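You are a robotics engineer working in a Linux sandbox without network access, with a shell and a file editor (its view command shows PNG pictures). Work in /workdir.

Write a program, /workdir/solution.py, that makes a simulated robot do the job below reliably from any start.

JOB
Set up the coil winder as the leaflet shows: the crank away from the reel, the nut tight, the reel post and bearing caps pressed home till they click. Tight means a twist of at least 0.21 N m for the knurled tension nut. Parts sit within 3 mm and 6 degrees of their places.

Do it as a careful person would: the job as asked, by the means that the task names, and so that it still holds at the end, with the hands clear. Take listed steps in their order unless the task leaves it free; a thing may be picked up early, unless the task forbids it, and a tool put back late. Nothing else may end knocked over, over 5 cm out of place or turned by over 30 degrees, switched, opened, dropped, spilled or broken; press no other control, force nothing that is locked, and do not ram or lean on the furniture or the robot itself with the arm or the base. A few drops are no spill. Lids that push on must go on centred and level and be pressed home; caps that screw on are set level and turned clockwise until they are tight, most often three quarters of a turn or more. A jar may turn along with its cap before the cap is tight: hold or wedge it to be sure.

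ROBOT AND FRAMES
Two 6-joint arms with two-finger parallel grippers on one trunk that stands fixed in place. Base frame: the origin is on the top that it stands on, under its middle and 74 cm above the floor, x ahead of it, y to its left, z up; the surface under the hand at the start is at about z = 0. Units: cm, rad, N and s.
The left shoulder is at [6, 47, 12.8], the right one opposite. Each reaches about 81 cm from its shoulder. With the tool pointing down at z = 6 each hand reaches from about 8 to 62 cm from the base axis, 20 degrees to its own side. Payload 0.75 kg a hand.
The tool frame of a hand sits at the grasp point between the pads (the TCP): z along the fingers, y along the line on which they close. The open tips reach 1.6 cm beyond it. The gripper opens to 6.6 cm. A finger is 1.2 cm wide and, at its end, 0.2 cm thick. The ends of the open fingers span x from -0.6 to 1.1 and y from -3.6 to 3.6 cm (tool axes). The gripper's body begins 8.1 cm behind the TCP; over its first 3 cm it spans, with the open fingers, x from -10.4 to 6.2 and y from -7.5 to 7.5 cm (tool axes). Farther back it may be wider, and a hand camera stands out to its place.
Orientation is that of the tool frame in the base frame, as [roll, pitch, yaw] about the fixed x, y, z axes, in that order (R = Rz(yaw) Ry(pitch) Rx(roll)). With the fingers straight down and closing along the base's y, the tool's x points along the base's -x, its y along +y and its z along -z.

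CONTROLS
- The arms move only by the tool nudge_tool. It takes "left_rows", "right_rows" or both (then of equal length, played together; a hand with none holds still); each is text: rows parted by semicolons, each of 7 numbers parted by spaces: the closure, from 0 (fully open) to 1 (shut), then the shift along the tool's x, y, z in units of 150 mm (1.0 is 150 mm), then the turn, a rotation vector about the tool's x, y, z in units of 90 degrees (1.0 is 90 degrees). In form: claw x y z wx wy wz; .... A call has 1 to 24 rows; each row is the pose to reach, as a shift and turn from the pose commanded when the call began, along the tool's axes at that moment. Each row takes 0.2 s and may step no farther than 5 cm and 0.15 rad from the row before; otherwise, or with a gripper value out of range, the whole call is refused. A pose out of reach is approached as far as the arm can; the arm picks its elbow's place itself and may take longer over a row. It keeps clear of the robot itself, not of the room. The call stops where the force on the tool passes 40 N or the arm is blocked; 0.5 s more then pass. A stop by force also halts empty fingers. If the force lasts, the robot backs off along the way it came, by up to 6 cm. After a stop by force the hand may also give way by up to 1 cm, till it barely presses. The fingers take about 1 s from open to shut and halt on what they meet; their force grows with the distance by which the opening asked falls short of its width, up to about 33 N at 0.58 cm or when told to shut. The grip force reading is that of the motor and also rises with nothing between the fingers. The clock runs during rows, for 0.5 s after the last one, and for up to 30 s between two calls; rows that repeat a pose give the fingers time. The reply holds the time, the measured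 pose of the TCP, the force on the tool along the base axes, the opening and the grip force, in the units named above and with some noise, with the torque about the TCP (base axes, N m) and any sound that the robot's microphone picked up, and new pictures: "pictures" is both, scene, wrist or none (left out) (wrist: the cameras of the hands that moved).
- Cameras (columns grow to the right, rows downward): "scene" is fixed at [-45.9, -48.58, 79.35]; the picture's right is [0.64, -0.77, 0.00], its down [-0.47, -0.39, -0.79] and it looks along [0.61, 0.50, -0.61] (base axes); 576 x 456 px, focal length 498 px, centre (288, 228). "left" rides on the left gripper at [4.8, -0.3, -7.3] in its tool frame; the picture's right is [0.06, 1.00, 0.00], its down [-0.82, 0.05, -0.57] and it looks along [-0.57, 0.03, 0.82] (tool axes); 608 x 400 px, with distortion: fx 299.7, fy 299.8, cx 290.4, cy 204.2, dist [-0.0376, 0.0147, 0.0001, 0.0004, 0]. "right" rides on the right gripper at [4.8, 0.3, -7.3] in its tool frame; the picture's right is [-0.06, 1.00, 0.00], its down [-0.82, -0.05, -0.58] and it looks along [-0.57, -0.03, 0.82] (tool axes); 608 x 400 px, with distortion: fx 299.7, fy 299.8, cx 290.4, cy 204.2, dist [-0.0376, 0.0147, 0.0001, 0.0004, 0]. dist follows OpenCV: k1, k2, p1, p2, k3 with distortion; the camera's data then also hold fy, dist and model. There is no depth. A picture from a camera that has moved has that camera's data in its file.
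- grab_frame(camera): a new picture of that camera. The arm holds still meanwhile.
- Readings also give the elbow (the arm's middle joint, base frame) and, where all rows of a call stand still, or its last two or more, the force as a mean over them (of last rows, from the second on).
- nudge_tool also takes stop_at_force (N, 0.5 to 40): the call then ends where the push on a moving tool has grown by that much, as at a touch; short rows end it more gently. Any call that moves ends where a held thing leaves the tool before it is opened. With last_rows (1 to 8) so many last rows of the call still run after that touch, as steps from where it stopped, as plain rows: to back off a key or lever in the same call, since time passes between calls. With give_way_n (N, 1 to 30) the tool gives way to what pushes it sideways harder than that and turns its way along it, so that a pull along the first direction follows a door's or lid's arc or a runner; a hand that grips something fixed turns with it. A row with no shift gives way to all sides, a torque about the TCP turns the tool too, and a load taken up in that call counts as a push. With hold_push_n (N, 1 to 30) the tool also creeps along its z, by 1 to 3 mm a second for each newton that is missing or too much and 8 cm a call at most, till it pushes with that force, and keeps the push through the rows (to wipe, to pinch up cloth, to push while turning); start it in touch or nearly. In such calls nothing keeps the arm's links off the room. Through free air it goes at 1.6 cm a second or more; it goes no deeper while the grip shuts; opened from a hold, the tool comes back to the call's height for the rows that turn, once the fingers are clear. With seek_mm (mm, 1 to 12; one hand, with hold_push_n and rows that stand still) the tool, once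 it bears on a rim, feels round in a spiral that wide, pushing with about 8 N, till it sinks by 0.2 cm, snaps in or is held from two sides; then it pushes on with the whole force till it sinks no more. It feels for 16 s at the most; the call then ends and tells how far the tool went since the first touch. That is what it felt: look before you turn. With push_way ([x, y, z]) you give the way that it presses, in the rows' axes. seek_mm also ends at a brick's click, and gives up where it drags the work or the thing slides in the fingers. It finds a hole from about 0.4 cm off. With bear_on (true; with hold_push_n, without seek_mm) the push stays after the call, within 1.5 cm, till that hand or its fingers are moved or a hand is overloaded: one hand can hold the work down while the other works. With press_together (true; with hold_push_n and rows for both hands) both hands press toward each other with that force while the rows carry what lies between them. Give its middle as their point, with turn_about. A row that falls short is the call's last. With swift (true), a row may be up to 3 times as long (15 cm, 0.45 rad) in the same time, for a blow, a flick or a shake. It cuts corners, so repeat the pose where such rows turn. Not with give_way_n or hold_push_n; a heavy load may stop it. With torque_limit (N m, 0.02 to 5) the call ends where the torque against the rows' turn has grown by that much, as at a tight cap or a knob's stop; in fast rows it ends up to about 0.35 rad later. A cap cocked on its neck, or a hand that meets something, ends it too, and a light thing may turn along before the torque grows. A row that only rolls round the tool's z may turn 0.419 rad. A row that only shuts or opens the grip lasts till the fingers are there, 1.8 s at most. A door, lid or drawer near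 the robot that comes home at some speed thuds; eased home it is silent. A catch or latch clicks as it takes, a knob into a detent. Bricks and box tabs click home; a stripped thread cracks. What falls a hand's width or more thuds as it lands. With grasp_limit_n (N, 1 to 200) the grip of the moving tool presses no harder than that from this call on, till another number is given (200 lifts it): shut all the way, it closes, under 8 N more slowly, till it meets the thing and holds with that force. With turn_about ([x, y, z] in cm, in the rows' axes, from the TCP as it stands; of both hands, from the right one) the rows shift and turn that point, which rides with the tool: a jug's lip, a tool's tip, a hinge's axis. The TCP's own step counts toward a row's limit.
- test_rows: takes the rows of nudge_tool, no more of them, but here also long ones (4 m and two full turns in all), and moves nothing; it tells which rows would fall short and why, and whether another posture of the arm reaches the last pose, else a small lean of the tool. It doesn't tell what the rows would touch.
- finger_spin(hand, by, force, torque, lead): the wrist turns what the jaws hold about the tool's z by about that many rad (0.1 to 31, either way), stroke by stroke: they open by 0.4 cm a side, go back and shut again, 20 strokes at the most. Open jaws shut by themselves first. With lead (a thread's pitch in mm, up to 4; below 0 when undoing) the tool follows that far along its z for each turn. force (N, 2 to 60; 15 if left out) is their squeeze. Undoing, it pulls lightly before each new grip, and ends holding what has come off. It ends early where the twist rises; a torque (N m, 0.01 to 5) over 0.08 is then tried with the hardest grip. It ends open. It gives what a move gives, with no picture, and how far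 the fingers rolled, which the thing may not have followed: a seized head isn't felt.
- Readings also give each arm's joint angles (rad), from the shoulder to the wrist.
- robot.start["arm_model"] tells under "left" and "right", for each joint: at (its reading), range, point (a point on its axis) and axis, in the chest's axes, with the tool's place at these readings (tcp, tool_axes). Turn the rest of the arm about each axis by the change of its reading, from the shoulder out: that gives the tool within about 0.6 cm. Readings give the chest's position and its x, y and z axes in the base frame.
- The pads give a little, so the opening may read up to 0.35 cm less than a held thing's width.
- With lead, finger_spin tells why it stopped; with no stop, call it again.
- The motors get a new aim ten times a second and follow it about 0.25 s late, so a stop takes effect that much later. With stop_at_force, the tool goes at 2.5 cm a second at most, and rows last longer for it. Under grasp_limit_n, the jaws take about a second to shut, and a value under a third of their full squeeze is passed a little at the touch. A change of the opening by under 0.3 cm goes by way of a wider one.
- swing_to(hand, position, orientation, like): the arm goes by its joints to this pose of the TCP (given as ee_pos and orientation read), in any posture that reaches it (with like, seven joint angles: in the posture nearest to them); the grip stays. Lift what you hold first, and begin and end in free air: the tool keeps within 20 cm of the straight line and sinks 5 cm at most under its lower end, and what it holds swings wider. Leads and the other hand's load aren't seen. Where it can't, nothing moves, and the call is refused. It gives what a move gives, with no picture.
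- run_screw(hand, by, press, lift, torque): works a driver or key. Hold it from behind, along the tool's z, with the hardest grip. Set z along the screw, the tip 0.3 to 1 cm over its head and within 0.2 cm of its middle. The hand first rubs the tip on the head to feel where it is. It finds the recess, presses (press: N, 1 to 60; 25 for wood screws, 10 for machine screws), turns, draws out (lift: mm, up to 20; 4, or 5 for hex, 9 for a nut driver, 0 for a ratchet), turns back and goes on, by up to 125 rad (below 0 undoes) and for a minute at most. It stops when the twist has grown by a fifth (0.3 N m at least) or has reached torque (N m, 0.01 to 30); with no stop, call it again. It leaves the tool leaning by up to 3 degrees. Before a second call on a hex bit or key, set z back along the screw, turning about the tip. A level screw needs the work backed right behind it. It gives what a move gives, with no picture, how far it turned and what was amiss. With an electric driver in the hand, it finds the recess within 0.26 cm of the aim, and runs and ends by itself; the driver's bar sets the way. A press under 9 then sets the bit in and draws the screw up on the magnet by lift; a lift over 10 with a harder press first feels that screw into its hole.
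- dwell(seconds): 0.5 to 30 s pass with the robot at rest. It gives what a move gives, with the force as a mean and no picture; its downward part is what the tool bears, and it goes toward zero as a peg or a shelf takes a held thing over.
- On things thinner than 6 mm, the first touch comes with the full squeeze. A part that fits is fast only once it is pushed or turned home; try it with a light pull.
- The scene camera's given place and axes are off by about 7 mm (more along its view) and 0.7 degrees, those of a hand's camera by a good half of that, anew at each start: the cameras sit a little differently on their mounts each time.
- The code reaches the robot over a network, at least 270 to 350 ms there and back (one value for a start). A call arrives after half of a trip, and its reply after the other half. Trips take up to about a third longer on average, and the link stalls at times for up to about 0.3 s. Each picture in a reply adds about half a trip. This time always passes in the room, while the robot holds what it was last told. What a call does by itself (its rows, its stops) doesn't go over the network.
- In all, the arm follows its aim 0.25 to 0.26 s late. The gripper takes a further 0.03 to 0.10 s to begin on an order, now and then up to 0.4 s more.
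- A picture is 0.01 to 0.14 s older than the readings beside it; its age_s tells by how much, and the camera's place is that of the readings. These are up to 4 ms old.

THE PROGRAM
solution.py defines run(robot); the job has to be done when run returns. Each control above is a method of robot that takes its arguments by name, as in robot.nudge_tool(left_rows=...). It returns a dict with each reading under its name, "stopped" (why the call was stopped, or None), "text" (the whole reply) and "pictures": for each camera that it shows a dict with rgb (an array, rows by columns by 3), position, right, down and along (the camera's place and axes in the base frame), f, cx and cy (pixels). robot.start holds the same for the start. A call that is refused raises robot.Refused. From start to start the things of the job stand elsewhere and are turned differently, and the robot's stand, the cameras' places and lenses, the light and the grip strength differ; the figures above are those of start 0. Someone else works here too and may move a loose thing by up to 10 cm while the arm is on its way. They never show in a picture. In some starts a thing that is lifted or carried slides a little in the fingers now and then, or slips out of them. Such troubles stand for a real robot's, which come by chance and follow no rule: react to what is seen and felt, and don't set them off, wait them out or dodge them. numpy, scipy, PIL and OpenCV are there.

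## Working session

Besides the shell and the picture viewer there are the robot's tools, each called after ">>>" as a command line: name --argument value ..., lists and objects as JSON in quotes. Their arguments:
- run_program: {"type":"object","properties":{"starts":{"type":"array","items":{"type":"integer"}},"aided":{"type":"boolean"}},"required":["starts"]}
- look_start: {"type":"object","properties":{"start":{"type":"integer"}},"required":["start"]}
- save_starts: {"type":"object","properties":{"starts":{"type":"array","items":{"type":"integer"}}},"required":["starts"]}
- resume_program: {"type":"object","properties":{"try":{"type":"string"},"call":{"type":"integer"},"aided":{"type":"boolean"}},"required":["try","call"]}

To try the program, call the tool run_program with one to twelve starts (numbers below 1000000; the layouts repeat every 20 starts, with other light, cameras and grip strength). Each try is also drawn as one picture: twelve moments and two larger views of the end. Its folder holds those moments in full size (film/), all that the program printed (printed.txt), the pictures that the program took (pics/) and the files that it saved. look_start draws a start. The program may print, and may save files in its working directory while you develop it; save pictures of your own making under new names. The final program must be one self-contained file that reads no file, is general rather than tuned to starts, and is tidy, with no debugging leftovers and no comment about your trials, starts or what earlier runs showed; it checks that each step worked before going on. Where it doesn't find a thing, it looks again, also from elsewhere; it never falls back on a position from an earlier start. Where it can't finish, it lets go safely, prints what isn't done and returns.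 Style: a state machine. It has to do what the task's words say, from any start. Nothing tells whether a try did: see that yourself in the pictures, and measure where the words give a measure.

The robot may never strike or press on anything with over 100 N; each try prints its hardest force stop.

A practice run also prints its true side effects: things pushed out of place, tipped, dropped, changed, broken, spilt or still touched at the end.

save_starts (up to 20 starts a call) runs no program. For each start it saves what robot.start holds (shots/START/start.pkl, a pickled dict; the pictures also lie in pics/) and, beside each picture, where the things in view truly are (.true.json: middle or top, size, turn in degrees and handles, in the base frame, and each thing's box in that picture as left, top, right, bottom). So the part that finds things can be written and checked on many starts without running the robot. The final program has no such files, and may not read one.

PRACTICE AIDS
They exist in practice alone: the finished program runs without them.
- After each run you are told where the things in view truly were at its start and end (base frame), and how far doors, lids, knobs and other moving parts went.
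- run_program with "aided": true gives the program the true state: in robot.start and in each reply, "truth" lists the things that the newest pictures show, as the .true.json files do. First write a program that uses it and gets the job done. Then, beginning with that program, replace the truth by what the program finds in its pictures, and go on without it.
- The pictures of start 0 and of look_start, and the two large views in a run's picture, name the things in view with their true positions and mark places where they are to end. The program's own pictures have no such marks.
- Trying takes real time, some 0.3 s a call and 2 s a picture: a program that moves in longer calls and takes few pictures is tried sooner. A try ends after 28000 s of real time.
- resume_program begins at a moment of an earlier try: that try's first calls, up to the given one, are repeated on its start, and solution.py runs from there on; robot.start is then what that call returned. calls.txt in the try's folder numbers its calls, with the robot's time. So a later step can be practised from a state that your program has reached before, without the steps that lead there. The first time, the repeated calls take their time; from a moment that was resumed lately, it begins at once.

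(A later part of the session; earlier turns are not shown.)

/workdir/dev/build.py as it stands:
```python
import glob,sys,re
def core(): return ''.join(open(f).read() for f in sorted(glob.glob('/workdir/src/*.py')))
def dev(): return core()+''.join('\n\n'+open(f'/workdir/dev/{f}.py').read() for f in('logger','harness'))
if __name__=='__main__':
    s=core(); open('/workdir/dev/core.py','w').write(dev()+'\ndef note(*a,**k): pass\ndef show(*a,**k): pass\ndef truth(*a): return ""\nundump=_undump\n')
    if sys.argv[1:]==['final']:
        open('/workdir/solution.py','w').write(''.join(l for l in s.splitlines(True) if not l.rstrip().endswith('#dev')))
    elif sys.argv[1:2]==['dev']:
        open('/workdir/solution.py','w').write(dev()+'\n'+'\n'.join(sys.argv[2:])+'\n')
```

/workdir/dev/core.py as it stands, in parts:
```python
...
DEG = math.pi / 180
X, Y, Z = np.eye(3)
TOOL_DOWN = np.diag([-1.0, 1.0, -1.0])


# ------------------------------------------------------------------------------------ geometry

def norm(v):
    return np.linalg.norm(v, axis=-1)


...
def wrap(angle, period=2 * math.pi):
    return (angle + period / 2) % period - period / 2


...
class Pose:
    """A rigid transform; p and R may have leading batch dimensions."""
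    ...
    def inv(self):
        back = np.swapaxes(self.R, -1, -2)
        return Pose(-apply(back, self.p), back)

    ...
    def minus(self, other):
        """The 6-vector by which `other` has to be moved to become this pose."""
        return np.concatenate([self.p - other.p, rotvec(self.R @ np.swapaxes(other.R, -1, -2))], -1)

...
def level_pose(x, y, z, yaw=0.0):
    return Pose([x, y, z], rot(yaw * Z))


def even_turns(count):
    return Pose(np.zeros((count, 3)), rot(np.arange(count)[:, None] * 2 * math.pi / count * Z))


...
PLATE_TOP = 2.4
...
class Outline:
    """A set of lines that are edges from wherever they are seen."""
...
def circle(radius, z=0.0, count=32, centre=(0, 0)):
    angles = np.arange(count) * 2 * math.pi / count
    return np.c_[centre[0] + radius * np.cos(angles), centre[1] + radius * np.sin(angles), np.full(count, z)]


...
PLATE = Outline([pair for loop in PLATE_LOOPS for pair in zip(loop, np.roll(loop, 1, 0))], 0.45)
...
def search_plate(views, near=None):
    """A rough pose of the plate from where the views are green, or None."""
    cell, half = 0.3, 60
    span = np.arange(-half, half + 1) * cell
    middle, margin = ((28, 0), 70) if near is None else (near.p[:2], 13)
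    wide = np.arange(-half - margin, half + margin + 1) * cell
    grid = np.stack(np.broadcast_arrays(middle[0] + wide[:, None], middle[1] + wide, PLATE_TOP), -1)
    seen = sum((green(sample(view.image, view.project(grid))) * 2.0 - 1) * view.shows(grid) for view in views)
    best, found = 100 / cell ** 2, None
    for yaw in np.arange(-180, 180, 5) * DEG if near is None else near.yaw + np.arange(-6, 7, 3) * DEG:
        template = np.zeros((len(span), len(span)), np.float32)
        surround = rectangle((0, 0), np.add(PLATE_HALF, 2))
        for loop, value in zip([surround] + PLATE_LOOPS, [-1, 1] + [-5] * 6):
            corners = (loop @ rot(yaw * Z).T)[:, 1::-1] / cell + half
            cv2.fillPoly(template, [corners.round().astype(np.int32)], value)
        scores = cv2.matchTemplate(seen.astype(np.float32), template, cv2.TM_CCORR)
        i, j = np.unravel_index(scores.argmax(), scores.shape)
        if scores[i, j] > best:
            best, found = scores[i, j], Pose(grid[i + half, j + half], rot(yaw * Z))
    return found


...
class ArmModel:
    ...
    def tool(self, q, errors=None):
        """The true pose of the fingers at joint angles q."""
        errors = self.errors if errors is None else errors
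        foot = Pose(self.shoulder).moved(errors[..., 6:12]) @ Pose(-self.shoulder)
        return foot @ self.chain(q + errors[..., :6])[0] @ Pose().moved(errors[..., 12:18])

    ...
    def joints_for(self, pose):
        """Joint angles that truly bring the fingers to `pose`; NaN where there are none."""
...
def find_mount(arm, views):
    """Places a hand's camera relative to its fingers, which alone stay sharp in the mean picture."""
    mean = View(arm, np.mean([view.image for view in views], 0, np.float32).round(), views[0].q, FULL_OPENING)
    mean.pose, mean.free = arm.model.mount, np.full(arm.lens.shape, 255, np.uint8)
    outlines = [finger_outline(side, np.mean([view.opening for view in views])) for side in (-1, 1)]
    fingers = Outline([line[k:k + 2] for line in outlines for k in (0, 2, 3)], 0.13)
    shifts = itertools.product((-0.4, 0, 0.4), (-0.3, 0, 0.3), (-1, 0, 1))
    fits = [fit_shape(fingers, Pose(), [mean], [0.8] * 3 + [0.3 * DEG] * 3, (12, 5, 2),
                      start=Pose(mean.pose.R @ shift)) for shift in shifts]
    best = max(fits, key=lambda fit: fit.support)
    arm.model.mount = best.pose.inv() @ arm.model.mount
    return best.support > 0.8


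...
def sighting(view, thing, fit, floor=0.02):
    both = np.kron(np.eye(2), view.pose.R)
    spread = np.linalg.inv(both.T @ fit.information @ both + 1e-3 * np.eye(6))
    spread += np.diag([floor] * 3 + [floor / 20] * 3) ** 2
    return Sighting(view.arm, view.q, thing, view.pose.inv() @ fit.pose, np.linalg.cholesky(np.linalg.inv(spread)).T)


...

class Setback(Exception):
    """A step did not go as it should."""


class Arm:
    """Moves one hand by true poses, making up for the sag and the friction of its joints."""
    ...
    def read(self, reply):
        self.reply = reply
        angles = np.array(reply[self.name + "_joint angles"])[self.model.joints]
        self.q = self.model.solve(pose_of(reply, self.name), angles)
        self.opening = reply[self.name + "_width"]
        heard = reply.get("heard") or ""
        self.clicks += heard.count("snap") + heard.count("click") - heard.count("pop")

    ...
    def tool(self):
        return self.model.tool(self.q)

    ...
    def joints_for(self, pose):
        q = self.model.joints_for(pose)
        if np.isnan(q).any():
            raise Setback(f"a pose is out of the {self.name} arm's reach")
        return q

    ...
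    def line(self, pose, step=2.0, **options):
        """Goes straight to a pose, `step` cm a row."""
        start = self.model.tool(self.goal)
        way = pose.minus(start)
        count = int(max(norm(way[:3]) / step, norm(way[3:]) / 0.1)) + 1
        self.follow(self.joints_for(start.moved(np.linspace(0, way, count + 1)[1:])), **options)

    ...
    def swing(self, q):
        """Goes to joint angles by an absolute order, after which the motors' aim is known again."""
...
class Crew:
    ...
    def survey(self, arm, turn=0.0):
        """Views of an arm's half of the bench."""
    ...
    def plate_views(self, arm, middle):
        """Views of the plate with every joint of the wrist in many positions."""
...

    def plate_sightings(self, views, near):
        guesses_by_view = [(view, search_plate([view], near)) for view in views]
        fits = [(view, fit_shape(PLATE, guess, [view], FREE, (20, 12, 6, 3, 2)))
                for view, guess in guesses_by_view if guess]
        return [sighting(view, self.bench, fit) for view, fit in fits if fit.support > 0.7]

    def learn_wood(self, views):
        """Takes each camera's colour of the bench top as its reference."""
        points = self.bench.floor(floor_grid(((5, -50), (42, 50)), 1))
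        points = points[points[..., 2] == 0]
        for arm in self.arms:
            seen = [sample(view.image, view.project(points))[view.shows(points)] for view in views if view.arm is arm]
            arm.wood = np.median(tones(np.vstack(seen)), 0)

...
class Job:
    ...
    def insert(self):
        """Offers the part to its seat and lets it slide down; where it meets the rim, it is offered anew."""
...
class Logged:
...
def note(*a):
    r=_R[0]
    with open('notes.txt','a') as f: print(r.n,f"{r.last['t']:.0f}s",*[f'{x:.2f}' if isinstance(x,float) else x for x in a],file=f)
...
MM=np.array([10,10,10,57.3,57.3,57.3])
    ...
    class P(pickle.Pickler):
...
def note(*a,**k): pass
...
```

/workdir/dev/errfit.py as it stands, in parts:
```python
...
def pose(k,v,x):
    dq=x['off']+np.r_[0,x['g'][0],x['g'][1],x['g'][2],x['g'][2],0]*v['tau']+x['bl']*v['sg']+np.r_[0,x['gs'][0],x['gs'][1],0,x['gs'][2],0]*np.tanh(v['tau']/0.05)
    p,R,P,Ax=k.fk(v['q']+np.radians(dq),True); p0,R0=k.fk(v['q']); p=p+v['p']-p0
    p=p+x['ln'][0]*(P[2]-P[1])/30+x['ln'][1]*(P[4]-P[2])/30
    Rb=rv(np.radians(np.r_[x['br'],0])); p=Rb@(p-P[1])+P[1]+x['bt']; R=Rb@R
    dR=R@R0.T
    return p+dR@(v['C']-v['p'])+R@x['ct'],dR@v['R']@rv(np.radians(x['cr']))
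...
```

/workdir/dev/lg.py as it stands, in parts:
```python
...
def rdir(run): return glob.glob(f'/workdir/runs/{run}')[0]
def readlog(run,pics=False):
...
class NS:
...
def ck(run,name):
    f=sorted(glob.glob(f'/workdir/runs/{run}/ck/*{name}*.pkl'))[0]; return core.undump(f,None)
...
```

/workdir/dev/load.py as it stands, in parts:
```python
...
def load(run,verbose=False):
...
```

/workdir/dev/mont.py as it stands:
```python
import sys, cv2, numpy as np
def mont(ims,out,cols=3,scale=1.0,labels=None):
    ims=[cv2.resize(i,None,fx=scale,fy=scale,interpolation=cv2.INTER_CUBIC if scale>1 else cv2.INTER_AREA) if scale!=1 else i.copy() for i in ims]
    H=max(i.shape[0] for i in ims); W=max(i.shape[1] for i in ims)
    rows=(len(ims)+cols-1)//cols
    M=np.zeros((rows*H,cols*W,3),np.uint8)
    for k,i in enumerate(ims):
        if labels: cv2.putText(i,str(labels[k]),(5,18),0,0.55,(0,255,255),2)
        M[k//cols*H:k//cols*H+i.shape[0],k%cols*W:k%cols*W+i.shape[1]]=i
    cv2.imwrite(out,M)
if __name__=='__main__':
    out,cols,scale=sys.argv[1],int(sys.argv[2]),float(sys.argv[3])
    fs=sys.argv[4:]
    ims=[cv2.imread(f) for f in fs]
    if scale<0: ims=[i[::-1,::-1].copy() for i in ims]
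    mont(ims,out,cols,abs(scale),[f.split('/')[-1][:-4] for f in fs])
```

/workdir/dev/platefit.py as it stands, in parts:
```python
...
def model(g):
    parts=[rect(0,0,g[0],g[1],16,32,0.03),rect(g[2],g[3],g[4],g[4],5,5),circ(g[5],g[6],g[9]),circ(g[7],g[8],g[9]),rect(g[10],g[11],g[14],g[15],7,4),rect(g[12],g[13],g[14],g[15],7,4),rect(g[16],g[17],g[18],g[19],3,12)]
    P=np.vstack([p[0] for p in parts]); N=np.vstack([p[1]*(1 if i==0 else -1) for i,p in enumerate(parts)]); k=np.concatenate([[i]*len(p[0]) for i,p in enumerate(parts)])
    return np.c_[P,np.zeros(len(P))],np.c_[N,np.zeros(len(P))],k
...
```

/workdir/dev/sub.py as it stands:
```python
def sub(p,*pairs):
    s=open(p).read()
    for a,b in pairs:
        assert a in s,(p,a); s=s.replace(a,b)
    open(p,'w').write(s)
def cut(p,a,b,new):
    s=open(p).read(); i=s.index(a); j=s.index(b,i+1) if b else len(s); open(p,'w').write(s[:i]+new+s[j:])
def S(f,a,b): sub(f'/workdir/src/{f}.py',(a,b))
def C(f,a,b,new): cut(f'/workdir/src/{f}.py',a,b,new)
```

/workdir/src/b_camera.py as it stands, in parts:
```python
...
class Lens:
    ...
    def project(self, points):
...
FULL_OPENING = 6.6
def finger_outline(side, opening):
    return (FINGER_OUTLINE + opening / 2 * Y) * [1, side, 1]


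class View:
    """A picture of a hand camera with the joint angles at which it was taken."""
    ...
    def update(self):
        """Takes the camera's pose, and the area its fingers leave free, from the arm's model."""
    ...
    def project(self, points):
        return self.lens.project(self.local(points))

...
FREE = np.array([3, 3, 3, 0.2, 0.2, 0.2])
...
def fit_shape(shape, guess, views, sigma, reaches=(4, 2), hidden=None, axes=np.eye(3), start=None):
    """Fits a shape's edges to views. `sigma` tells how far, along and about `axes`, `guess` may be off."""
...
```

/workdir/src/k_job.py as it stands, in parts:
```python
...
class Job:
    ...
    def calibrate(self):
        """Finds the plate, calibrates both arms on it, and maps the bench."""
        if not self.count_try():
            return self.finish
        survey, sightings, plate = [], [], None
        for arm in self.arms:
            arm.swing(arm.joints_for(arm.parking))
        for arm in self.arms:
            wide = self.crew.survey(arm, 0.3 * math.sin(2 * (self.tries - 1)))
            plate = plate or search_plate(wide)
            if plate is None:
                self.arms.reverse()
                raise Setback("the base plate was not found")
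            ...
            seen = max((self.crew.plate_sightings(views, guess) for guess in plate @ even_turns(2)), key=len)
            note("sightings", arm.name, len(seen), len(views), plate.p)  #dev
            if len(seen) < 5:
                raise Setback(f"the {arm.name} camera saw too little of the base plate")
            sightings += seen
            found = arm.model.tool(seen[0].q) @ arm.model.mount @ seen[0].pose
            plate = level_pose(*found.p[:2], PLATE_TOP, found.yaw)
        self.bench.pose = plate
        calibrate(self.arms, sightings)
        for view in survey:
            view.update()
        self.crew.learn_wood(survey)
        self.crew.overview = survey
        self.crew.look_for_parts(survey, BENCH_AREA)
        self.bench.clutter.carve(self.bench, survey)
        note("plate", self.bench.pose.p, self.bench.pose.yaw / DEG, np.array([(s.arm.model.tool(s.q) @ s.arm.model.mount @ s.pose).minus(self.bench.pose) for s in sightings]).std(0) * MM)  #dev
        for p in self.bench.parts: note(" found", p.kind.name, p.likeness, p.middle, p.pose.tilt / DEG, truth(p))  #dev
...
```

```bash
cd /workdir && ls dev; cat dev/lg.py; cat dev/harness.py; cat dev/logger.py
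```

```text
build.py
calls.py
colstat.py
core.py
d20.pkl
d22.pkl
d25.pkl
d30.pkl
d33.pkl
d37.pkl
d39.pkl
d8.pkl
dims.py
errfit.py
exp1.py
exp2.py
exp3.py
exp4.py
exp5.py
exp6.py
fingerfit.py
fingerfit2.py
harness.py
ins.py
last.py
lg.py
lib0.py
lint.py
load.py
logger.py
mk.py
mont.py
off.py
pl.py
platefit.py
replay.py
selffit.py
selffit2.py
sheet.py
simctl.py
sinkstat.py
sinkstat2.py
slides.py
stat.py
stiff.py
sub.py
sweep.npy
sweep2.npy
sweep3.npy
sweep4.npy
t.py
tfind.py
timing.py
tland.py
tmove.py
tplan.py
up.py
vfind.py
import sys; sys.path.insert(0,'/workdir/dev')
import pickle, glob, json, re, os
from core import *
from mont import mont
np.set_printoptions(precision=3,suppress=True,linewidth=200)
def rdir(run): return glob.glob(f'/workdir/runs/{run}')[0]
def readlog(run,pics=False):
    d=rdir(run); L=[]; f=open(d+'/log2.pkl','rb')
    while True:
        try: L.append(pickle.load(f))
        except Exception: break
    if pics:
        F={h:sorted(glob.glob(f'{d}/pics/*_{h}.png'),key=lambda s:int(os.path.basename(s).split('_')[0])) for h in('left','right','scene')}
        for n,k,r in L:
            for h,p in r['pictures'].items():
                if F[h]: p['file']=F[h].pop(0); p['rgb']=cv2.imread(p['file'])[...,::-1]
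    return L
import core
class NS:
    def __init__(s,**k): s.__dict__.update(k)
def crop(v,c,size,out=300,draw=None):
    px=v.project(np.array(c,float)); s=out/(size*300/v.local(np.array(c,float))[2]); A=np.array([[-s,0,out/2+s*px[0]],[0,-s,out/2+s*px[1]]])
    im=cv2.warpAffine(np.ascontiguousarray(v.image[...,::-1]),A,(out,out),flags=cv2.INTER_CUBIC)
    for pts,col in draw or []:
        if len(pts):
            for p in v.project(pts)@A[:,:2].T+A[:,2]: cv2.circle(im,(int(p[0]*8),int(p[1]*8)),5,col,-1,cv2.LINE_AA,3)
    return im
def ck(run,name):
    f=sorted(glob.glob(f'/workdir/runs/{run}/ck/*{name}*.pkl'))[0]; return core.undump(f,None)
def cpic(b,extra=()):
    h=(b.clutter.field<0).sum(-1)*.5; im=cv2.applyColorMap((h*8).clip(0,255).astype(np.uint8),cv2.COLORMAP_JET); im[h==0]=255; im=cv2.resize(im,None,fx=3,fy=3,interpolation=cv2.INTER_NEAREST)
    im=np.vstack([np.full((150,im.shape[1],3),245,np.uint8),im]); o=np.array(Clutter.AREA[0])-[25,0]
    for pc,P in b.obstacles(()): cv2.polylines(im,[cv2.convexHull((((P(pc.corners)[:,:2]-o)*6+1)[:,::-1]).astype(np.int32))],True,(0,0,0))
    return np.ascontiguousarray(im[::-1,::-1])
def shown(run,job,n,tag=''):
    f=open(rdir(run)+'/shown.pkl','rb'); out=[]
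    while True:
        try: d=pickle.load(f)
        except Exception: return out
        if (n is None or d['n']==n) and tag in d['tag']:
            v=View([a for a in job.arms if a.name==d['arm']][0],np.zeros((400,608,3),np.uint8),d['q'],d['opening']); v.image=cv2.imdecode(d['png'],1); v.d=d; v.poses=[Pose(*p) for p in d['poses']]; out.append(v)
MM=np.array([10,10,10,57.3,57.3,57.3])
_T={}
def truth(part):
    r=_R[0]; c=[t for t in r.truth if t['name']==part.kind.name] or [t for t in r.alltruth if t['name']==part.kind.name]
    if not c: return ''
    t=min(c,key=lambda t:norm(part.middle-t['centre'])); return f"T{(np.array(t['centre'])-part.middle)*10} y{t['yaw']} t{t.get('tilt')}"
def _dump(obj,name,skip=None):
    class P(pickle.Pickler):
        def persistent_id(s,o):
            if isinstance(o,Logged): return 'robot'
            if skip is not None and o is skip: return 'clutter'
            if isinstance(o,np.ndarray) and o.ndim==3 and o.dtype==np.uint8 and skip is not None: return 'pic'
            if isinstance(o,View): return 'pic'
            if isinstance(o,Kind): return 'kind '+o.name
            if isinstance(o,Step): return f'step {LEAFLET.index(o)}'
            if isinstance(o,type) and globals().get(o.__name__) is o and o.__module__==Pose.__module__: return 'class '+o.__name__
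    with open(name,'wb') as f: P(f).dump(obj)
def _undump(path,robot):
    o=_undump0(path,robot)
    for a in getattr(o,"arms",[]):
        a.model.__dict__.setdefault("signs",np.array([a.side,1,1,a.side,1,a.side])); a.__dict__.setdefault("shunned",[]); o.bench.__dict__.setdefault("phantoms",[]); o.bench.__dict__.setdefault("leeway",0)
    return o
def _undump0(path,robot):
    class U(pickle.Unpickler):
        def persistent_load(s,p):
            if p=='robot': return robot
            if p=='pic': return None
            if p=='clutter': return _undump(os.path.dirname(path)+'/clutter.pkl',robot)
            if p.startswith('kind '): return [k for k in KINDS if k.name==p[5:]][0]
            if p.startswith('step '): return LEAFLET[int(p[5:])]
            return globals()[p[6:]]
    return U(open(path,'rb')).load()
def checkpoint(job,state):
    os.makedirs('ck',exist_ok=True)
    if job.bench.clutter.field is not None:
        if _T.get('field') is not job.bench.clutter.field: _dump(job.bench.clutter,'ck/clutter.pkl'); _T['field']=job.bench.clutter.field
        _dump(job,f'ck/{_R[0].n:04d}_{state.__name__}.pkl',job.bench.clutter)
    note('>',state.__name__,f'cpu {time.process_time():.0f}')
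    if STOP and STOP(job,state): raise SystemExit
def resume(robot,job,state):
    if not RESUME: return job,state
    old=_undump(RESUME,robot); name=os.path.basename(RESUME)[:-4]; robot.n=int(name[:4])
    for k,v in job.__dict__.items(): old.__dict__.setdefault(k,v)
    for a in old.arms:
        for k,v in [b for b in job.arms if b.name==a.name][0].__dict__.items(): a.__dict__.setdefault(k,v)
    return old,getattr(old,name[5:])
RESUME=STOP=None
_run=run
def run(robot):
    r=Logged(robot)
    if RESUME:
        first=pickle.load(open(os.path.dirname(RESUME)+'/../start.pkl','rb')); r.start=first
    pickle.dump(dict(r.start),open('start.pkl','wb'))
    try: _run(r)
    except SystemExit: pass
import pickle, time, traceback, os, sys
class Logged:
    def __init__(s,robot):
        _R[0]=s; s._r=robot; s.start=robot.start; s.Refused=robot.Refused; s._f=open('log2.pkl','wb'); s.n=0; s.last=robot.start; s.truth=list(robot.start.get('truth',[])); s.alltruth=list(s.truth); s._put('start',{},robot.start)
    def _put(s,name,k,r):
        r=dict(r); r['pictures']={h:{a:b for a,b in p.items() if a!='rgb'} for h,p in (r.get('pictures') or {}).items()}
        pickle.dump((name,k,r),s._f); s._f.flush()
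    def __getattr__(s,name):
        if name.startswith('_'): raise AttributeError(name)
        f=getattr(s._r,name)
        def call(**k):
            r=f(**k); s.n+=1; s.last=r if 't' in r else s.last; s._put(name,k,r)
            if r.get('pictures'): s.truth=r.get('truth',[]); s.alltruth+=s.truth
            if r.get('heard'): note('HEARD',r['heard'])
            return r
        return call
_R=[None]
np.set_printoptions(precision=2,suppress=True,linewidth=250)
def note(*a):
    r=_R[0]
    with open('notes.txt','a') as f: print(r.n,f"{r.last['t']:.0f}s",*[f'{x:.2f}' if isinstance(x,float) else x for x in a],file=f)
def show(tag,view,*items):
    with open('shown.pkl','ab') as f: pickle.dump(dict(n=_R[0].n,tag=tag,arm=view.arm.name,q=view.q,opening=view.opening,png=cv2.imencode('.png',view.image)[1],poses=[(p.p,p.R) for _,p in items],truth=_R[0].truth),f)
    os.makedirs('dbg',exist_ok=True); im=cv2.resize(np.ascontiguousarray(view.image[...,::-1]),None,fx=2,fy=2,interpolation=cv2.INTER_CUBIC)
    for (shape,pose),col in zip(items,itertools.cycle([(0,255,0),(255,0,255),(0,255,255),(255,255,0)])):
        pts=pose(shape.edges(pose.inv()(view.pose.p))[0]); pts=pts[view.shows(pts)]
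        for p in view.project(pts)*2+0.5: cv2.circle(im,(int(p[0]*8),int(p[1]*8)),6,col,-1,cv2.LINE_AA,3)
    cv2.imwrite(f"dbg/{_R[0].n:04d}_{len(os.listdir('dbg')):02d}_{tag.replace(' ','_')}.jpg",im[::-1,::-1],[cv2.IMWRITE_JPEG_QUALITY,90])
```

```bash
cd /workdir && python3 dev/build.py && cat > dev/tmount.py <<'EOF'
from lg import *
import time
def mk(run,hand):
    d=rdir(run); s=d.split('start')[1]
    st=pickle.load(open(f'/workdir/shots/{s}/start.pkl' if not os.path.exists(d+'/start.pkl') else d+'/start.pkl','rb'))
    arm=Arm(NS(start=st),hand)
    fs=sorted(glob.glob(f'{d}/pics/*_{hand}.png'),key=lambda s:int(os.path.basename(s).split('_')[0]))[1:21]
    return arm,[View(arm,cv2.imread(f)[...,::-1],arm.q,6.61) for f in fs]
if __name__=='__main__':
  for run in sorted(glob.glob('/workdir/runs/'+sys.argv[1]+'*')):
    run=os.path.basename(run)
    for hand in('right','left'):
        arm,views=mk(run,hand); m0=arm.model.mount
        mean = View(arm, np.mean([view.image for view in views], 0, np.float32).round(), views[0].q, FULL_OPENING)
        mean.pose, mean.free = arm.model.mount, np.full(arm.lens.shape, 255, np.uint8)
        outlines = [finger_outline(side, np.mean([view.opening for view in views])) for side in (-1, 1)]
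        fingers = Outline([line[k:k + 2] for line in outlines for k in (0, 2, 3)], 0.13)
        shifts = itertools.product((-0.4, 0, 0.4), (-0.3, 0, 0.3), (-1, 0, 1))
        fits = [fit_shape(fingers, Pose(), [mean], [0.8] * 3 + [0.3 * DEG] * 3, (12, 5, 2),start=Pose(mean.pose.R @ shift)) for shift in shifts]
        b=max(fits,key=lambda f:f.support)
        print(run,hand,round(b.support,2),b.count,(b.pose.minus(Pose())*MM).round(1),sum(norm(f.pose.p-b.pose.p)<0.05 for f in fits))
EOF
./py dev/tmount.py '03[01]'
```

```text
030_start100 right 1.0 100 [11.5 -1.6 -6.  -0.4 -0.1 -0.1] 2
030_start100 left 1.0 100 [-4.4  1.8  2.8  0.  -0.   0.2] 9
030_start101 right 1.0 100 [-6.5 -1.1  1.  -0.2 -0.3 -0.1] 5
030_start101 left 1.0 100 [ 2.2 -0.   0.3  0.   0.1  0.3] 12
030_start102 right 1.0 100 [ 2.9 -2.2  0.4 -0.3 -0.2  0.1] 6
030_start102 left 1.0 100 [-0.9  1.9 -2.2  0.2  0.1 -0.3] 8
030_start103 right 1.0 100 [-1.5 -2.3  3.3 -0.1  0.1 -0.3] 10
030_start103 left 1.0 100 [-4.2 -0.3  5.1  0.1  0.1 -0. ] 11
030_start104 right 1.0 100 [ 1.3 -7.4 -1.3 -0.1  0.3 -0.1] 2
030_start104 left 1.0 100 [-2.7  2.3 -5.3 -0.5 -0.1  0.4] 7
030_start105 right 1.0 100 [ 2.1  0.   5.1 -0.1 -0.2 -0.1] 7
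030_start105 left 1.0 100 [-1.6  3.5 -0.8  0.2 -0.2  0.1] 7
030_start106 right 1.0 100 [ 0.1  1.9  1.4 -0.3 -0.  -0.2] 7
030_start106 left 1.0 100 [0.5 3.7 1.8 0.2 0.  0.1] 8
030_start107 right 1.0 100 [-1.2 -4.   2.  -0.2 -0.   0.2] 8
030_start107 left 1.0 100 [-1.5 -3.6  1.8  0.3 -0.1  0.7] 7
030_start108 right 1.0 100 [-0.8 -3.3 -6.3 -0.1  0.1 -0. ] 7
030_start108 left 1.0 100 [-3.7 -1.1  0.3  0.4 -0.2  0.2] 10
030_start109 right 1.0 100 [-1.1 -5.8  8.1 -0.1 -0.  -0.3] 4
030_start109 left 1.0 100 [ 6.4 -0.1 -4.5 -0.   0.1  0. ] 6
031_start110 right 0.84 100 [-0.4 -5.5 -3.7 -0.2 -0.2  1.5] 2
031_start110 left 1.0 100 [ 5.3  2.  -2.8 -0.1 -0.2  0. ] 8
031_start111 right 1.0 100 [ 2.4 -3.8 -2.8 -0.5  0.1  0. ] 7
031_start111 left 1.0 100 [ 1.9 -3.8  7.8  0.4  0.1  0.3] 5
031_start112 right 1.0 100 [ 0.4 -4.3 10.  -0.2  0.   0.2] 5
031_start112 left 1.0 100 [ 0.3  4.7 -1.   0.  -0.2  0. ] 7
031_start113 right 1.0 100 [ 2.   2.8 -6.1 -0.5  0.3 -0.2] 7
031_start113 left 1.0 100 [-4.3  0.6  9.6 -0.1 -0.1 -0.2] 7
031_start114 right 1.0 100 [ 1.3 -0.5  4.8 -0.2  0.2 -0.2] 6
031_start114 left 1.0 100 [-1.4  0.5  3.2  0.1 -0.3  0.1] 7
031_start115 right 1.0 100 [-3.  -2.6  3.  -0.2  0.2 -0.4] 8
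031_start115 left 1.0 100 [-0.6 -5.2  4.   0.2  0.1  0. ] 5
031_start116 right 1.0 100 [-7.5  2.2  5.   0.2 -0.1 -0.2] 6
031_start116 left 1.0 100 [-1.9 -2.8  4.9  0.   0.   0.1] 9
031_start117 right 1.0 100 [ 6.7  2.1 -1.8 -0.1  0.4 -0.2] 4
031_start117 left 1.0 100 [ 3.3  0.8 -8.8 -0.1 -0.3  0.4] 8
031_start118 right 1.0 100 [-2.3 -4.9  2.4 -0.4 -0.1  0.1] 6
031_start118 left 1.0 100 [-7.3 -6.5 -0.2  0.3 -0.1  0.3] 2
031_start119 right 1.0 100 [-2.2 -1.9 10.2 -0.3 -0.2  0. ] 8
031_start119 left 1.0 100 [ 2.8  1.1  3.1  0.2 -0.   0.2] 6
```

```bash
cd /workdir && cat > dev/t.py <<'EOF'
from tmount import *
arm,views=mk('031_start110','right')
mean = View(arm, np.mean([view.image for view in views], 0, np.float32).round(), views[0].q, FULL_OPENING)
mean.pose, mean.free = arm.model.mount, np.full(arm.lens.shape, 255, np.uint8)
outlines = [finger_outline(side, 6.61) for side in (-1, 1)]
fingers = Outline([line[k:k + 2] for line in outlines for k in (0, 2, 3)], 0.13)
t=time.time()
shifts = list(itertools.product(np.arange(-4,5)*0.4,np.arange(-5,6)*0.3, (-1, 0, 1)))
fits = [fit_shape(fingers, Pose(), [mean], [0.8] * 3 + [0.3 * DEG] * 3, (12, 5, 2),start=Pose(mean.pose.R @ shift)) for shift in shifts]
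print(time.time()-t)
o=sorted(zip(fits,shifts),key=lambda a:-a[0].support)
for f,s in o[:25]: print(round(f.support,2),(f.pose.minus(Pose())*MM).round(1),np.round(s,1),(f.pose.p@mean.pose.R).round(2))
im=cv2.resize((mean.image[...,::-1].astype(float)*1.8).clip(0,255).astype(np.uint8),None,fx=2,fy=2,interpolation=cv2.INTER_CUBIC)
bad=[f for f,s in o if abs(f.support-.84)<.015][0]
for f,c in((o[0][0],(0,255,0)),(bad,(0,0,255))):
    for p in mean.project(f.pose(fingers.points))*2+.5: cv2.circle(im,(int(p[0]*8),int(p[1]*8)),10,c,-1,cv2.LINE_AA,3)
cv2.imwrite('/workdir/v/a.png',im[200:,150:1050])
EOF
./py dev/t.py
```

```text
0.9091498851776123
1.0 [-3.2 -8.9  4.5 -0.3 -0.2  0.1] [-1.2 -0.6  1. ] [-0.87  0.04  0.58]
1.0 [-3.2 -8.9  4.5 -0.4 -0.2  0.1] [-0.8  0.   0. ] [-0.87  0.04  0.58]
1.0 [-3.2 -8.9  4.5 -0.4 -0.2  0.1] [-1.2 -0.3  1. ] [-0.87  0.04  0.58]
1.0 [-3.2 -8.9  4.5 -0.4 -0.2  0.1] [-1.2  0.   1. ] [-0.87  0.05  0.58]
1.0 [-3.2 -8.9  4.5 -0.4 -0.2  0.1] [-1.2  0.3  1. ] [-0.87  0.04  0.58]
1.0 [-3.2 -8.9  4.5 -0.4 -0.2  0.1] [-1.2  0.6  0. ] [-0.87  0.05  0.58]
1.0 [-3.2 -8.9  4.5 -0.4 -0.2  0.1] [-0.8 -0.3  0. ] [-0.87  0.05  0.58]
1.0 [-3.2 -8.9  4.5 -0.4 -0.2  0.1] [-0.8 -0.3  1. ] [-0.87  0.05  0.58]
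1.0 [-3.2 -8.9  4.5 -0.4 -0.2  0.1] [-0.8  0.3  0. ] [-0.87  0.04  0.58]
1.0 [-3.2 -8.9  4.5 -0.4 -0.2  0.1] [-0.8  0.6  0. ] [-0.87  0.05  0.58]
1.0 [-3.2 -8.9  4.5 -0.4 -0.2  0.1] [-0.8 -0.6  1. ] [-0.87  0.05  0.58]
1.0 [-3.2 -8.9  4.5 -0.4 -0.2  0.1] [-0.8  0.   1. ] [-0.87  0.05  0.58]
1.0 [-3.2 -8.9  4.5 -0.4 -0.2  0.1] [-0.8  0.3  1. ] [-0.87  0.04  0.58]
0.84 [-0.4 -5.5 -3.7 -0.2 -0.2  1.5] [-0.4  0.3  0. ] [-0.54  0.27 -0.27]
0.84 [-0.4 -5.5 -3.8 -0.2 -0.2  1.5] [-0.4  0.6 -1. ] [-0.54  0.28 -0.27]
0.82 [-0.4 -5.5 -3.7 -0.2 -0.2  1.5] [-0.4  0.   0. ] [-0.54  0.27 -0.27]
0.82 [-0.4 -5.5 -3.8 -0.2 -0.2  1.5] [-0.8  0.6 -1. ] [-0.54  0.28 -0.27]
0.69 [-0.5 -6.2 -5.8 -0.3 -0.2 -0. ] [-0.4  0.9 -1. ] [-0.62  0.4  -0.43]
0.69 [-0.5 -6.2 -5.7 -0.4 -0.2 -0. ] [-0.4  0.6  0. ] [-0.62  0.4  -0.42]
0.65 [-0.1 -6.1 -2.5 -0.4 -0.3  0.3] [-0.4  0.3 -1. ] [-0.6   0.18 -0.18]
0.64 [-0.1 -6.1 -2.5 -0.5 -0.3  0.2] [-0.4 -0.6  1. ] [-0.61  0.18 -0.18]
0.61 [-0.1 -6.1 -2.4 -0.5 -0.3  0.2] [-0.4 -0.3  0. ] [-0.61  0.17 -0.17]
0.61 [-0.1 -6.1 -2.4 -0.5 -0.3  0.2] [-0.8 -0.6  0. ] [-0.61  0.18 -0.17]
0.56 [-4.2 -8.7 -2.8 -0.3 -0.1  0.1] [-0.8  1.2  0. ] [-0.85  0.55  0.05]
0.54 [  1.1 -11.6  -7.2  -0.1   0.4  -1.4] [-1.2  0.3  0. ] [-1.17  0.38 -0.61]
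```

View /workdir/v/a.png

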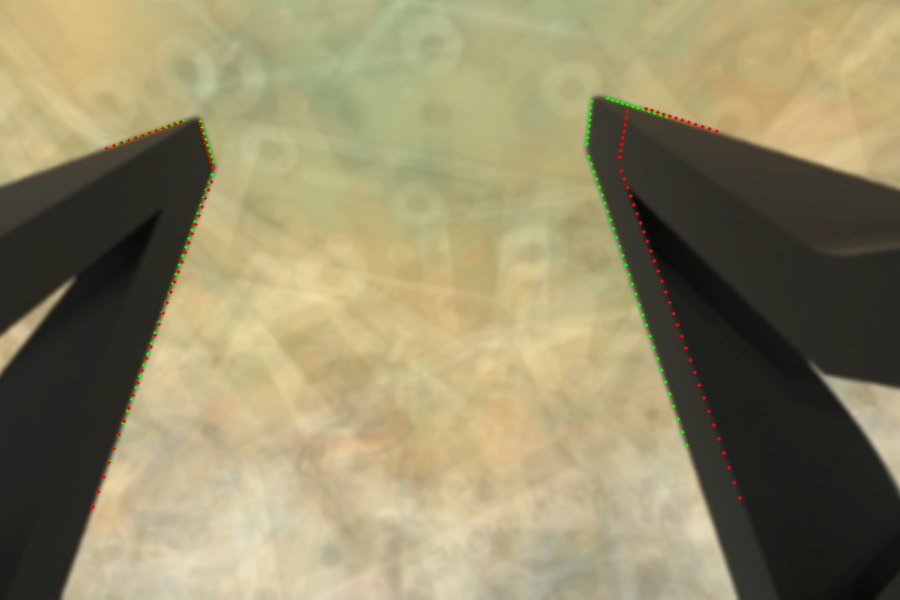

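```bash
cd /workdir && python3 - <<'EOF'
import sys; sys.path.insert(0,'dev')
from sub import *
S('e_model','shifts = itertools.product((-0.4, 0, 0.4), (-0.3, 0, 0.3), (-1, 0, 1))','shifts = itertools.product(np.linspace(-1.8, 1.8, 11), np.linspace(-1.8, 1.8, 11), np.linspace(-1.8, 1.8, 5))')
S('e_model','return best.support > 0.8','return best.support > 0.93')
EOF
python3 dev/build.py; grep -h "sightings" runs/02[4-9]*/notes.txt | awk '{print $4,$5,$6}' | sort | uniq -c; cat > dev/t.py <<'EOF'
from lg import *
E=[]
for d in sorted(glob.glob('/workdir/runs/02[4-9]*')):
    try: j=ck(os.path.basename(d),'choose')
    except Exception as e: continue
    for a in j.arms: E.append(a.model.errors[:6]/DEG)
E=np.array(E); print(len(E)); print(E.std(0)); print(abs(E).max(0))
EOF
./py dev/t.py; cat dev/replay.py
```

```text
     48 left 8 8
      3 right 6 8
      1 right 7 7
      9 right 7 8
     35 right 8 8
96
[1.003 0.218 0.244 2.671 1.403 1.899]
[2.269 0.568 0.56  5.634 3.708 4.341]
from lg import *
class Fake:
    Refused=RuntimeError
    def __init__(s,run):
        d=rdir(run); s.L=readlog(run)[:44]; s.i=0
        F={h:sorted(glob.glob(f'{d}/pics/*_{h}.png'),key=lambda s:int(os.path.basename(s).split('_')[0])) for h in('left','right','scene')}
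        for n,k,r in s.L:
            for h,p in r['pictures'].items(): p['rgb']=cv2.imread(F[h].pop(0))[...,::-1]
        s.start=s.L[0][2]; s.T=list({(t['name'],*t['centre']):t for l in s.L for t in l[2].get('truth',[])}.values())
    def nudge_tool(s,**k): s.i+=1; return s.L[s.i][2]
    swing_to=nudge_tool
SETS=[f'019_start{s}' for s in(0,1,2,3,5,7,10,13,17,19)]+[f'021_start{s}' for s in(44,46,48,49,51,52,54,55,56,58,42,53)]
NUM=[int(r.split('start')[1]) for r in SETS]
def ds(n):
    d=pickle.load(open(f'/tmp/ds{n}.pkl','rb'))
    for v in d['V']: v.update()
    return d
if __name__=='__main__':
  for run in SETS[int(sys.argv[1])::2]:
    r=Fake(run); V=[]; look=Arm.look
    def lk(a): V.append(look(a)); return V[-1]
    Arm.look=lk; Crew.look_for_parts=lambda *a:None; core.Clutter=lambda *a:None; core.route=lambda b,a,q,*k:q
    def send(a,aims,picture=False,**o):
        while True:
            a.read(a.robot.nudge_tool())
            if a.reply['pictures']: break
    Arm.send=send
    Crew.park=lambda *a,**k:None; j=Job(r); j.calibrate(); Arm.look=look
    for a in j.arms: a.robot=None; a.reply=None
    pickle.dump(dict(crew=j.crew,V=V,T=r.T),open(f"/tmp/ds{run.split('start')[1]}.pkl",'wb')); print(run,len(V),j.bench.pose.p,flush=True)
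```

```bash
cd /workdir && grep "sightings right [67]" runs/02[4-9]*/notes.txt | cut -c1-90; cat > dev/tcal.py <<'EOF'
from lg import *
def load(run):
    j=ck(run,'choose'); d=rdir(run); L=readlog(run)[:60]
    F={h:sorted(glob.glob(f'{d}/pics/*_{h}.png'),key=lambda s:int(os.path.basename(s).split('_')[0]))[1:] for h in('left','right')}
    n=int(os.path.basename(sorted(glob.glob(d+'/ck/*choose*'))[0])[:4]); V={'left':[],'right':[]}; A={a.name:a for a in j.arms}
    for _,k,r in L[1:n+1]:
        for h in r['pictures']:
            A[h].read(r); V[h].append(View(A[h],cv2.imread(F[h].pop(0))[...,::-1],A[h].q,A[h].opening))
    return j,A,V
if __name__=='__main__':
  rng=np.random.default_rng(int(sys.argv[2])); K=float(sys.argv[3])
  for d in sorted(glob.glob('/workdir/runs/'+sys.argv[1]+'*')):
    run=os.path.basename(d); j,A,V=load(run); true={h:A[h].model.errors.copy() for h in A}; P=j.bench.pose; out=[]
    for t in range(3):
        plate=None; s=''
        for h in('right','left'):
            e=np.zeros(18); e[:6]=rng.normal(size=6)*[1,.22,.24,2.7,1.4,1.9]*DEG*K
            a=A[h]; a.model.errors=true[h]-e
            for v in V[h]: v.update()
            plate=plate or search_plate(V[h][:12])
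            if plate is None: s+='NONE'; break
            s+=f' ({norm(plate.p-P.p):.1f},{wrap(plate.yaw-P.yaw,math.pi)/DEG:.0f})'
            seen=max((j.crew.plate_sightings(V[h][12:],g) for g in plate@even_turns(2)),key=len); s+=f'{len(seen)}'
            if len(seen)<5: s+='!'+str((e[3:6]/DEG).round(0))
            if not seen: break
            f=a.model.tool(seen[0].q)@a.model.mount@seen[0].pose; plate=level_pose(*f.p[:2],PLATE_TOP,f.yaw)
        out.append(s)
    print(run,' |'.join(out),flush=True)
EOF
(./py dev/tcal.py 029 1 2 > /tmp/a.txt & ./py dev/tcal.py 028 2 2 > /tmp/b.txt; wait); cat /tmp/a.txt /tmp/b.txt
```

```text
runs/024_start0/notes.txt:22 58s sightings right 7 8 [23.8 -9.   2.4]
runs/024_start14/notes.txt:22 58s sightings right 7 8 [25.9  0.   2.4]
runs/024_start15/notes.txt:22 60s sightings right 6 8 [29.5 -3.9  2.4]
runs/027_start15/notes.txt:22 60s sightings right 6 8 [29.5 -3.9  2.4]
runs/027_start35/notes.txt:22 57s sightings right 7 8 [29.8 -4.2  2.4]
runs/027_start5/notes.txt:22 59s sightings right 7 8 [27.1 -3.3  2.4]
runs/028_start60/notes.txt:22 56s sightings right 7 8 [23.5 -8.4  2.4]
runs/028_start62/notes.txt:21 56s sightings right 7 7 [27.1  8.7  2.4]
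runs/028_start77/notes.txt:22 58s sightings right 7 8 [27.7 -3.9  2.4]
runs/029_start80/notes.txt:22 58s sightings right 6 8 [22.9 -9.3  2.4]
runs/029_start85/notes.txt:22 56s sightings right 7 8 [27.1 -3.3  2.4]
runs/029_start95/notes.txt:22 59s sightings right 7 8 [29.8 -3.9  2.4]
runs/029_start97/notes.txt:22 59s sightings right 7 8 [27.1 -4.5  2.4]
029_start73  (5.9,1)6 (3.6,1)8 | (1.6,1)8 (0.5,1)8 | (7.1,6)8 (6.4,6)0![11.  2.  3.]
029_start78  (3.3,0)7 (1.9,-2)8 | (3.3,0)6 (1.9,-4)8 | (4.0,0)7 (3.0,-3)8
029_start80  (3.5,-5)7 (1.8,-3)8 | (1.2,-0)8 (1.3,-0)8 | (2.9,-0)7 (1.9,4)8
029_start82  (3.3,0)8 (3.7,-0)7 | (9.1,-5)8 (6.5,-7)0![-3. -1.  2.] | (2.7,0)8 (3.0,-2)1![ 8. -0. -0.]
029_start85  (4.1,-6)7 (2.6,-5)7 | (2.0,-1)8 (2.1,1)8 | (1.0,-1)8 (0.8,2)2![-6.  2.  5.]
029_start87  (13.6,-6)5 (9.5,-2)0![ 1. -1.  5.] | (5.7,-1)6 (3.4,-3)0![11. -3.  1.] | (7.5,-1)5 (4.8,2)8
029_start89  (2.8,5)8 (1.3,4)8 | (2.6,-0)8 (0.5,-5)7 | (2.3,-40)0![-9.  5. -2.]
029_start90  (1.9,0)8 (1.9,3)8 | (5.5,0)7 (3.9,-4)8 | (12.2,0)3![17. -2. -3.] (8.5,2)1![ 3.  2. -2.]
029_start92  (2.4,0)8 (1.1,-2)8 | (5.1,0)8 (3.6,-2)1![-4.  0. -1.] | (5.0,0)8 (5.3,2)0![-1. -4. -0.]
029_start93  (5.6,1)8 (5.1,2)8 | (4.3,1)7 (2.2,-3)8 | (1.2,1)8 (0.5,-0)3![-9.  2.  2.]
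029_start95  (3.7,-5)7 (2.3,-5)8 | (8.2,-10)8 (5.7,-8)0![-6.  1.  4.] | (4.0,0)6 (3.1,7)8
029_start97  (2.0,-5)8 (1.2,-8)8 | (1.7,-0)8 (1.1,3)6 | (5.5,-0)7 (4.4,2)6
028_start60  (8.3,-5)3![-13.   5.   4.] (8.9,4)0![-3.  3. -1.] | (1.7,-0)8 (1.2,-2)8 | (8.3,-0)5 (5.8,-6)0![4. 1. 1.]
028_start61  (4.2,5)8 (2.0,7)4![ 5. -1.  5.] | (10.8,10)6 (7.7,8)0![ 1. -1. -3.] | (2.8,-5)8 (1.6,-5)8
028_start62  (10.8,10)6 (6.2,9)1![-4.  2. -0.] | (2.7,0)7 (1.7,-2)8 | (5.8,0)7 (4.2,0)0![13.  1. -2.]
028_start63  (2.8,-10)8 (1.8,-12)7 | (3.0,-0)8 (1.5,-0)8 | (4.8,-0)7 (3.6,-3)8
028_start64  (3.3,10)6 (2.5,9)8 | (2.6,0)7 (1.7,-4)8 | (3.6,-5)7 (2.4,-4)8
028_start66  (2.1,1)8 (1.7,4)3![-11.   1.   3.] | (9.1,-4)5 (5.9,-2)8 | (7.8,1)5 (4.9,1)0![4. 1. 1.]
028_start70  (8.6,10)4![-7.  6.  3.] (7.7,6)0![ 3. -2. -7.] | (12.3,0)5 (10.3,5)0![ 1. -2. -5.] | (2.6,0)8 (2.5,0)8
028_start73  (8.4,1)8 (6.5,5)0![-8.  1. -5.] | (6.1,1)8 (4.9,-4)0![ 8.  2. -1.] | (4.5,1)7 (3.4,1)0![-3. -5. -4.]
028_start74  (7.8,5)6 (5.8,9)0![-10.  -2.   3.] | (3.6,0)6 (2.4,2)8 | (3.3,-5)8 (3.0,-9)7
028_start77  (3.0,-0)8 (1.6,2)8 | (4.5,-0)8 (3.5,1)0![-0.  3.  2.] | (6.4,-5)8 (4.7,-8)7
028_start78  (3.1,5)8 (1.7,4)0![-12.  -0.   0.] | (2.9,0)8 (2.2,-1)8 | (2.0,0)8 (1.1,1)8
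028_start79  (4.2,11)8 (2.2,10)8 | (2.7,1)8 (1.8,-1)8 | (2.8,-4)8 (2.2,-4)0![17. -2.  0.]
```

```bash
cd /workdir && python3 - <<'EOF'
import sys; sys.path.insert(0,'dev')
from sub import *
S('c_plate','(near.p[:2], 13)','(near.p[:2], 33)')
S('c_plate','np.arange(-6, 7, 3) * DEG','np.arange(-18, 19, 3) * DEG')
S('e_model','''    arm.model.mount = best.pose.inv() @ arm.model.mount
    return best.support > 0.93
''','''    if best.support < 0.93:
        raise Setback(f"the {arm.name} camera does not show its fingers")
    arm.model.mount = best.pose.inv() @ arm.model.mount
    for view in views:
        view.update()
''')
S('f_arm','''

class Setback(Exception):
    """A step did not go as it should."""
''','')
S('a_geometry','''TOOL_DOWN = np.diag([-1.0, 1.0, -1.0])
''','''TOOL_DOWN = np.diag([-1.0, 1.0, -1.0])


class Setback(Exception):
    """A step did not go as it should."""
''')
C('j_crew','    def plate_sightings','    def learn_wood','''    def plate_sightings(self, views, poses):
        fits = [(view, fit_shape(PLATE, pose, [view], FREE, (20, 12, 6, 3, 2)))
                for view, pose in zip(views, poses) if pose]
        fits.sort(key=lambda pair: -pair[1].support)
        return [sighting(view, self.bench, fit) for view, fit in fits if fit.support > 0.7]

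    def locate_plate(self, arm, views, near):
        """Calibrates an arm on the plate, which lies roughly at `near`, either way round; gives its sightings."""
        seen = max((self.plate_sightings(views, [search_plate([view], guess) for view in views])
                    for guess in near @ even_turns(2)), key=len)
        if len(seen) > 2:
            found = arm.model.tool(seen[0].q) @ arm.model.mount @ seen[0].pose
            self.bench.pose = level_pose(*found.p[:2], PLATE_TOP, found.yaw)
            calibrate([arm], seen)
            for view in views:
                view.update()
            seen = self.plate_sightings(views, itertools.repeat(self.bench.pose))
        if len(seen) < 5:
            arm.model.errors *= 0
            raise Setback(f"the {arm.name} camera saw too little of the base plate")
        return seen

''')
C('k_job','        survey, sightings, plate = [], [], None','        calibrate(self.arms, sightings)','''        survey, sightings = [], []
        for arm in self.arms:
            arm.swing(arm.joints_for(arm.parking))
        for arm in self.arms[::-1] if self.rounds % 2 else self.arms:
            wide = self.crew.survey(arm, 0.3 * math.sin(2 * self.rounds))
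            plate = self.bench.pose if sightings else search_plate(wide)
            if plate is None:
                raise Setback("the base plate was not found")
            views = self.crew.plate_views(arm, plate.p)
            find_mount(arm, views + wide)
            sightings += self.crew.locate_plate(arm, views, plate)
            note("sightings", arm.name, len(sightings), len(views), plate.p, self.bench.pose.p)  #dev
            survey += wide + views
''')
EOF
sed -n '/def calibrate(self)/,/def choose/p' src/k_job.py
```

```text
    def calibrate(self):
        """Finds the plate, calibrates both arms on it, and maps the bench."""
        if not self.count_try():
            return self.finish
        survey, sightings = [], []
        for arm in self.arms:
            arm.swing(arm.joints_for(arm.parking))
        for arm in self.arms[::-1] if self.rounds % 2 else self.arms:
            wide = self.crew.survey(arm, 0.3 * math.sin(2 * self.rounds))
            plate = self.bench.pose if sightings else search_plate(wide)
            if plate is None:
                raise Setback("the base plate was not found")
            views = self.crew.plate_views(arm, plate.p)
            find_mount(arm, views + wide)
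            sightings += self.crew.locate_plate(arm, views, plate)
            note("sightings", arm.name, len(sightings), len(views), plate.p, self.bench.pose.p)  #dev
            survey += wide + views
        calibrate(self.arms, sightings)
        for view in survey:
            view.update()
        self.crew.learn_wood(survey)
        self.crew.overview = survey
        self.crew.look_for_parts(survey, BENCH_AREA)
        self.bench.clutter.carve(self.bench, survey)
        note("plate", self.bench.pose.p, self.bench.pose.yaw / DEG, np.array([(s.arm.model.tool(s.q) @ s.arm.model.mount @ s.pose).minus(self.bench.pose) for s in sightings]).std(0) * MM)  #dev
        for p in self.bench.parts: note(" found", p.kind.name, p.likeness, p.middle, p.pose.tilt / DEG, truth(p))  #dev
        self.tries = 0
        return self.choose

    def choose(self):
```

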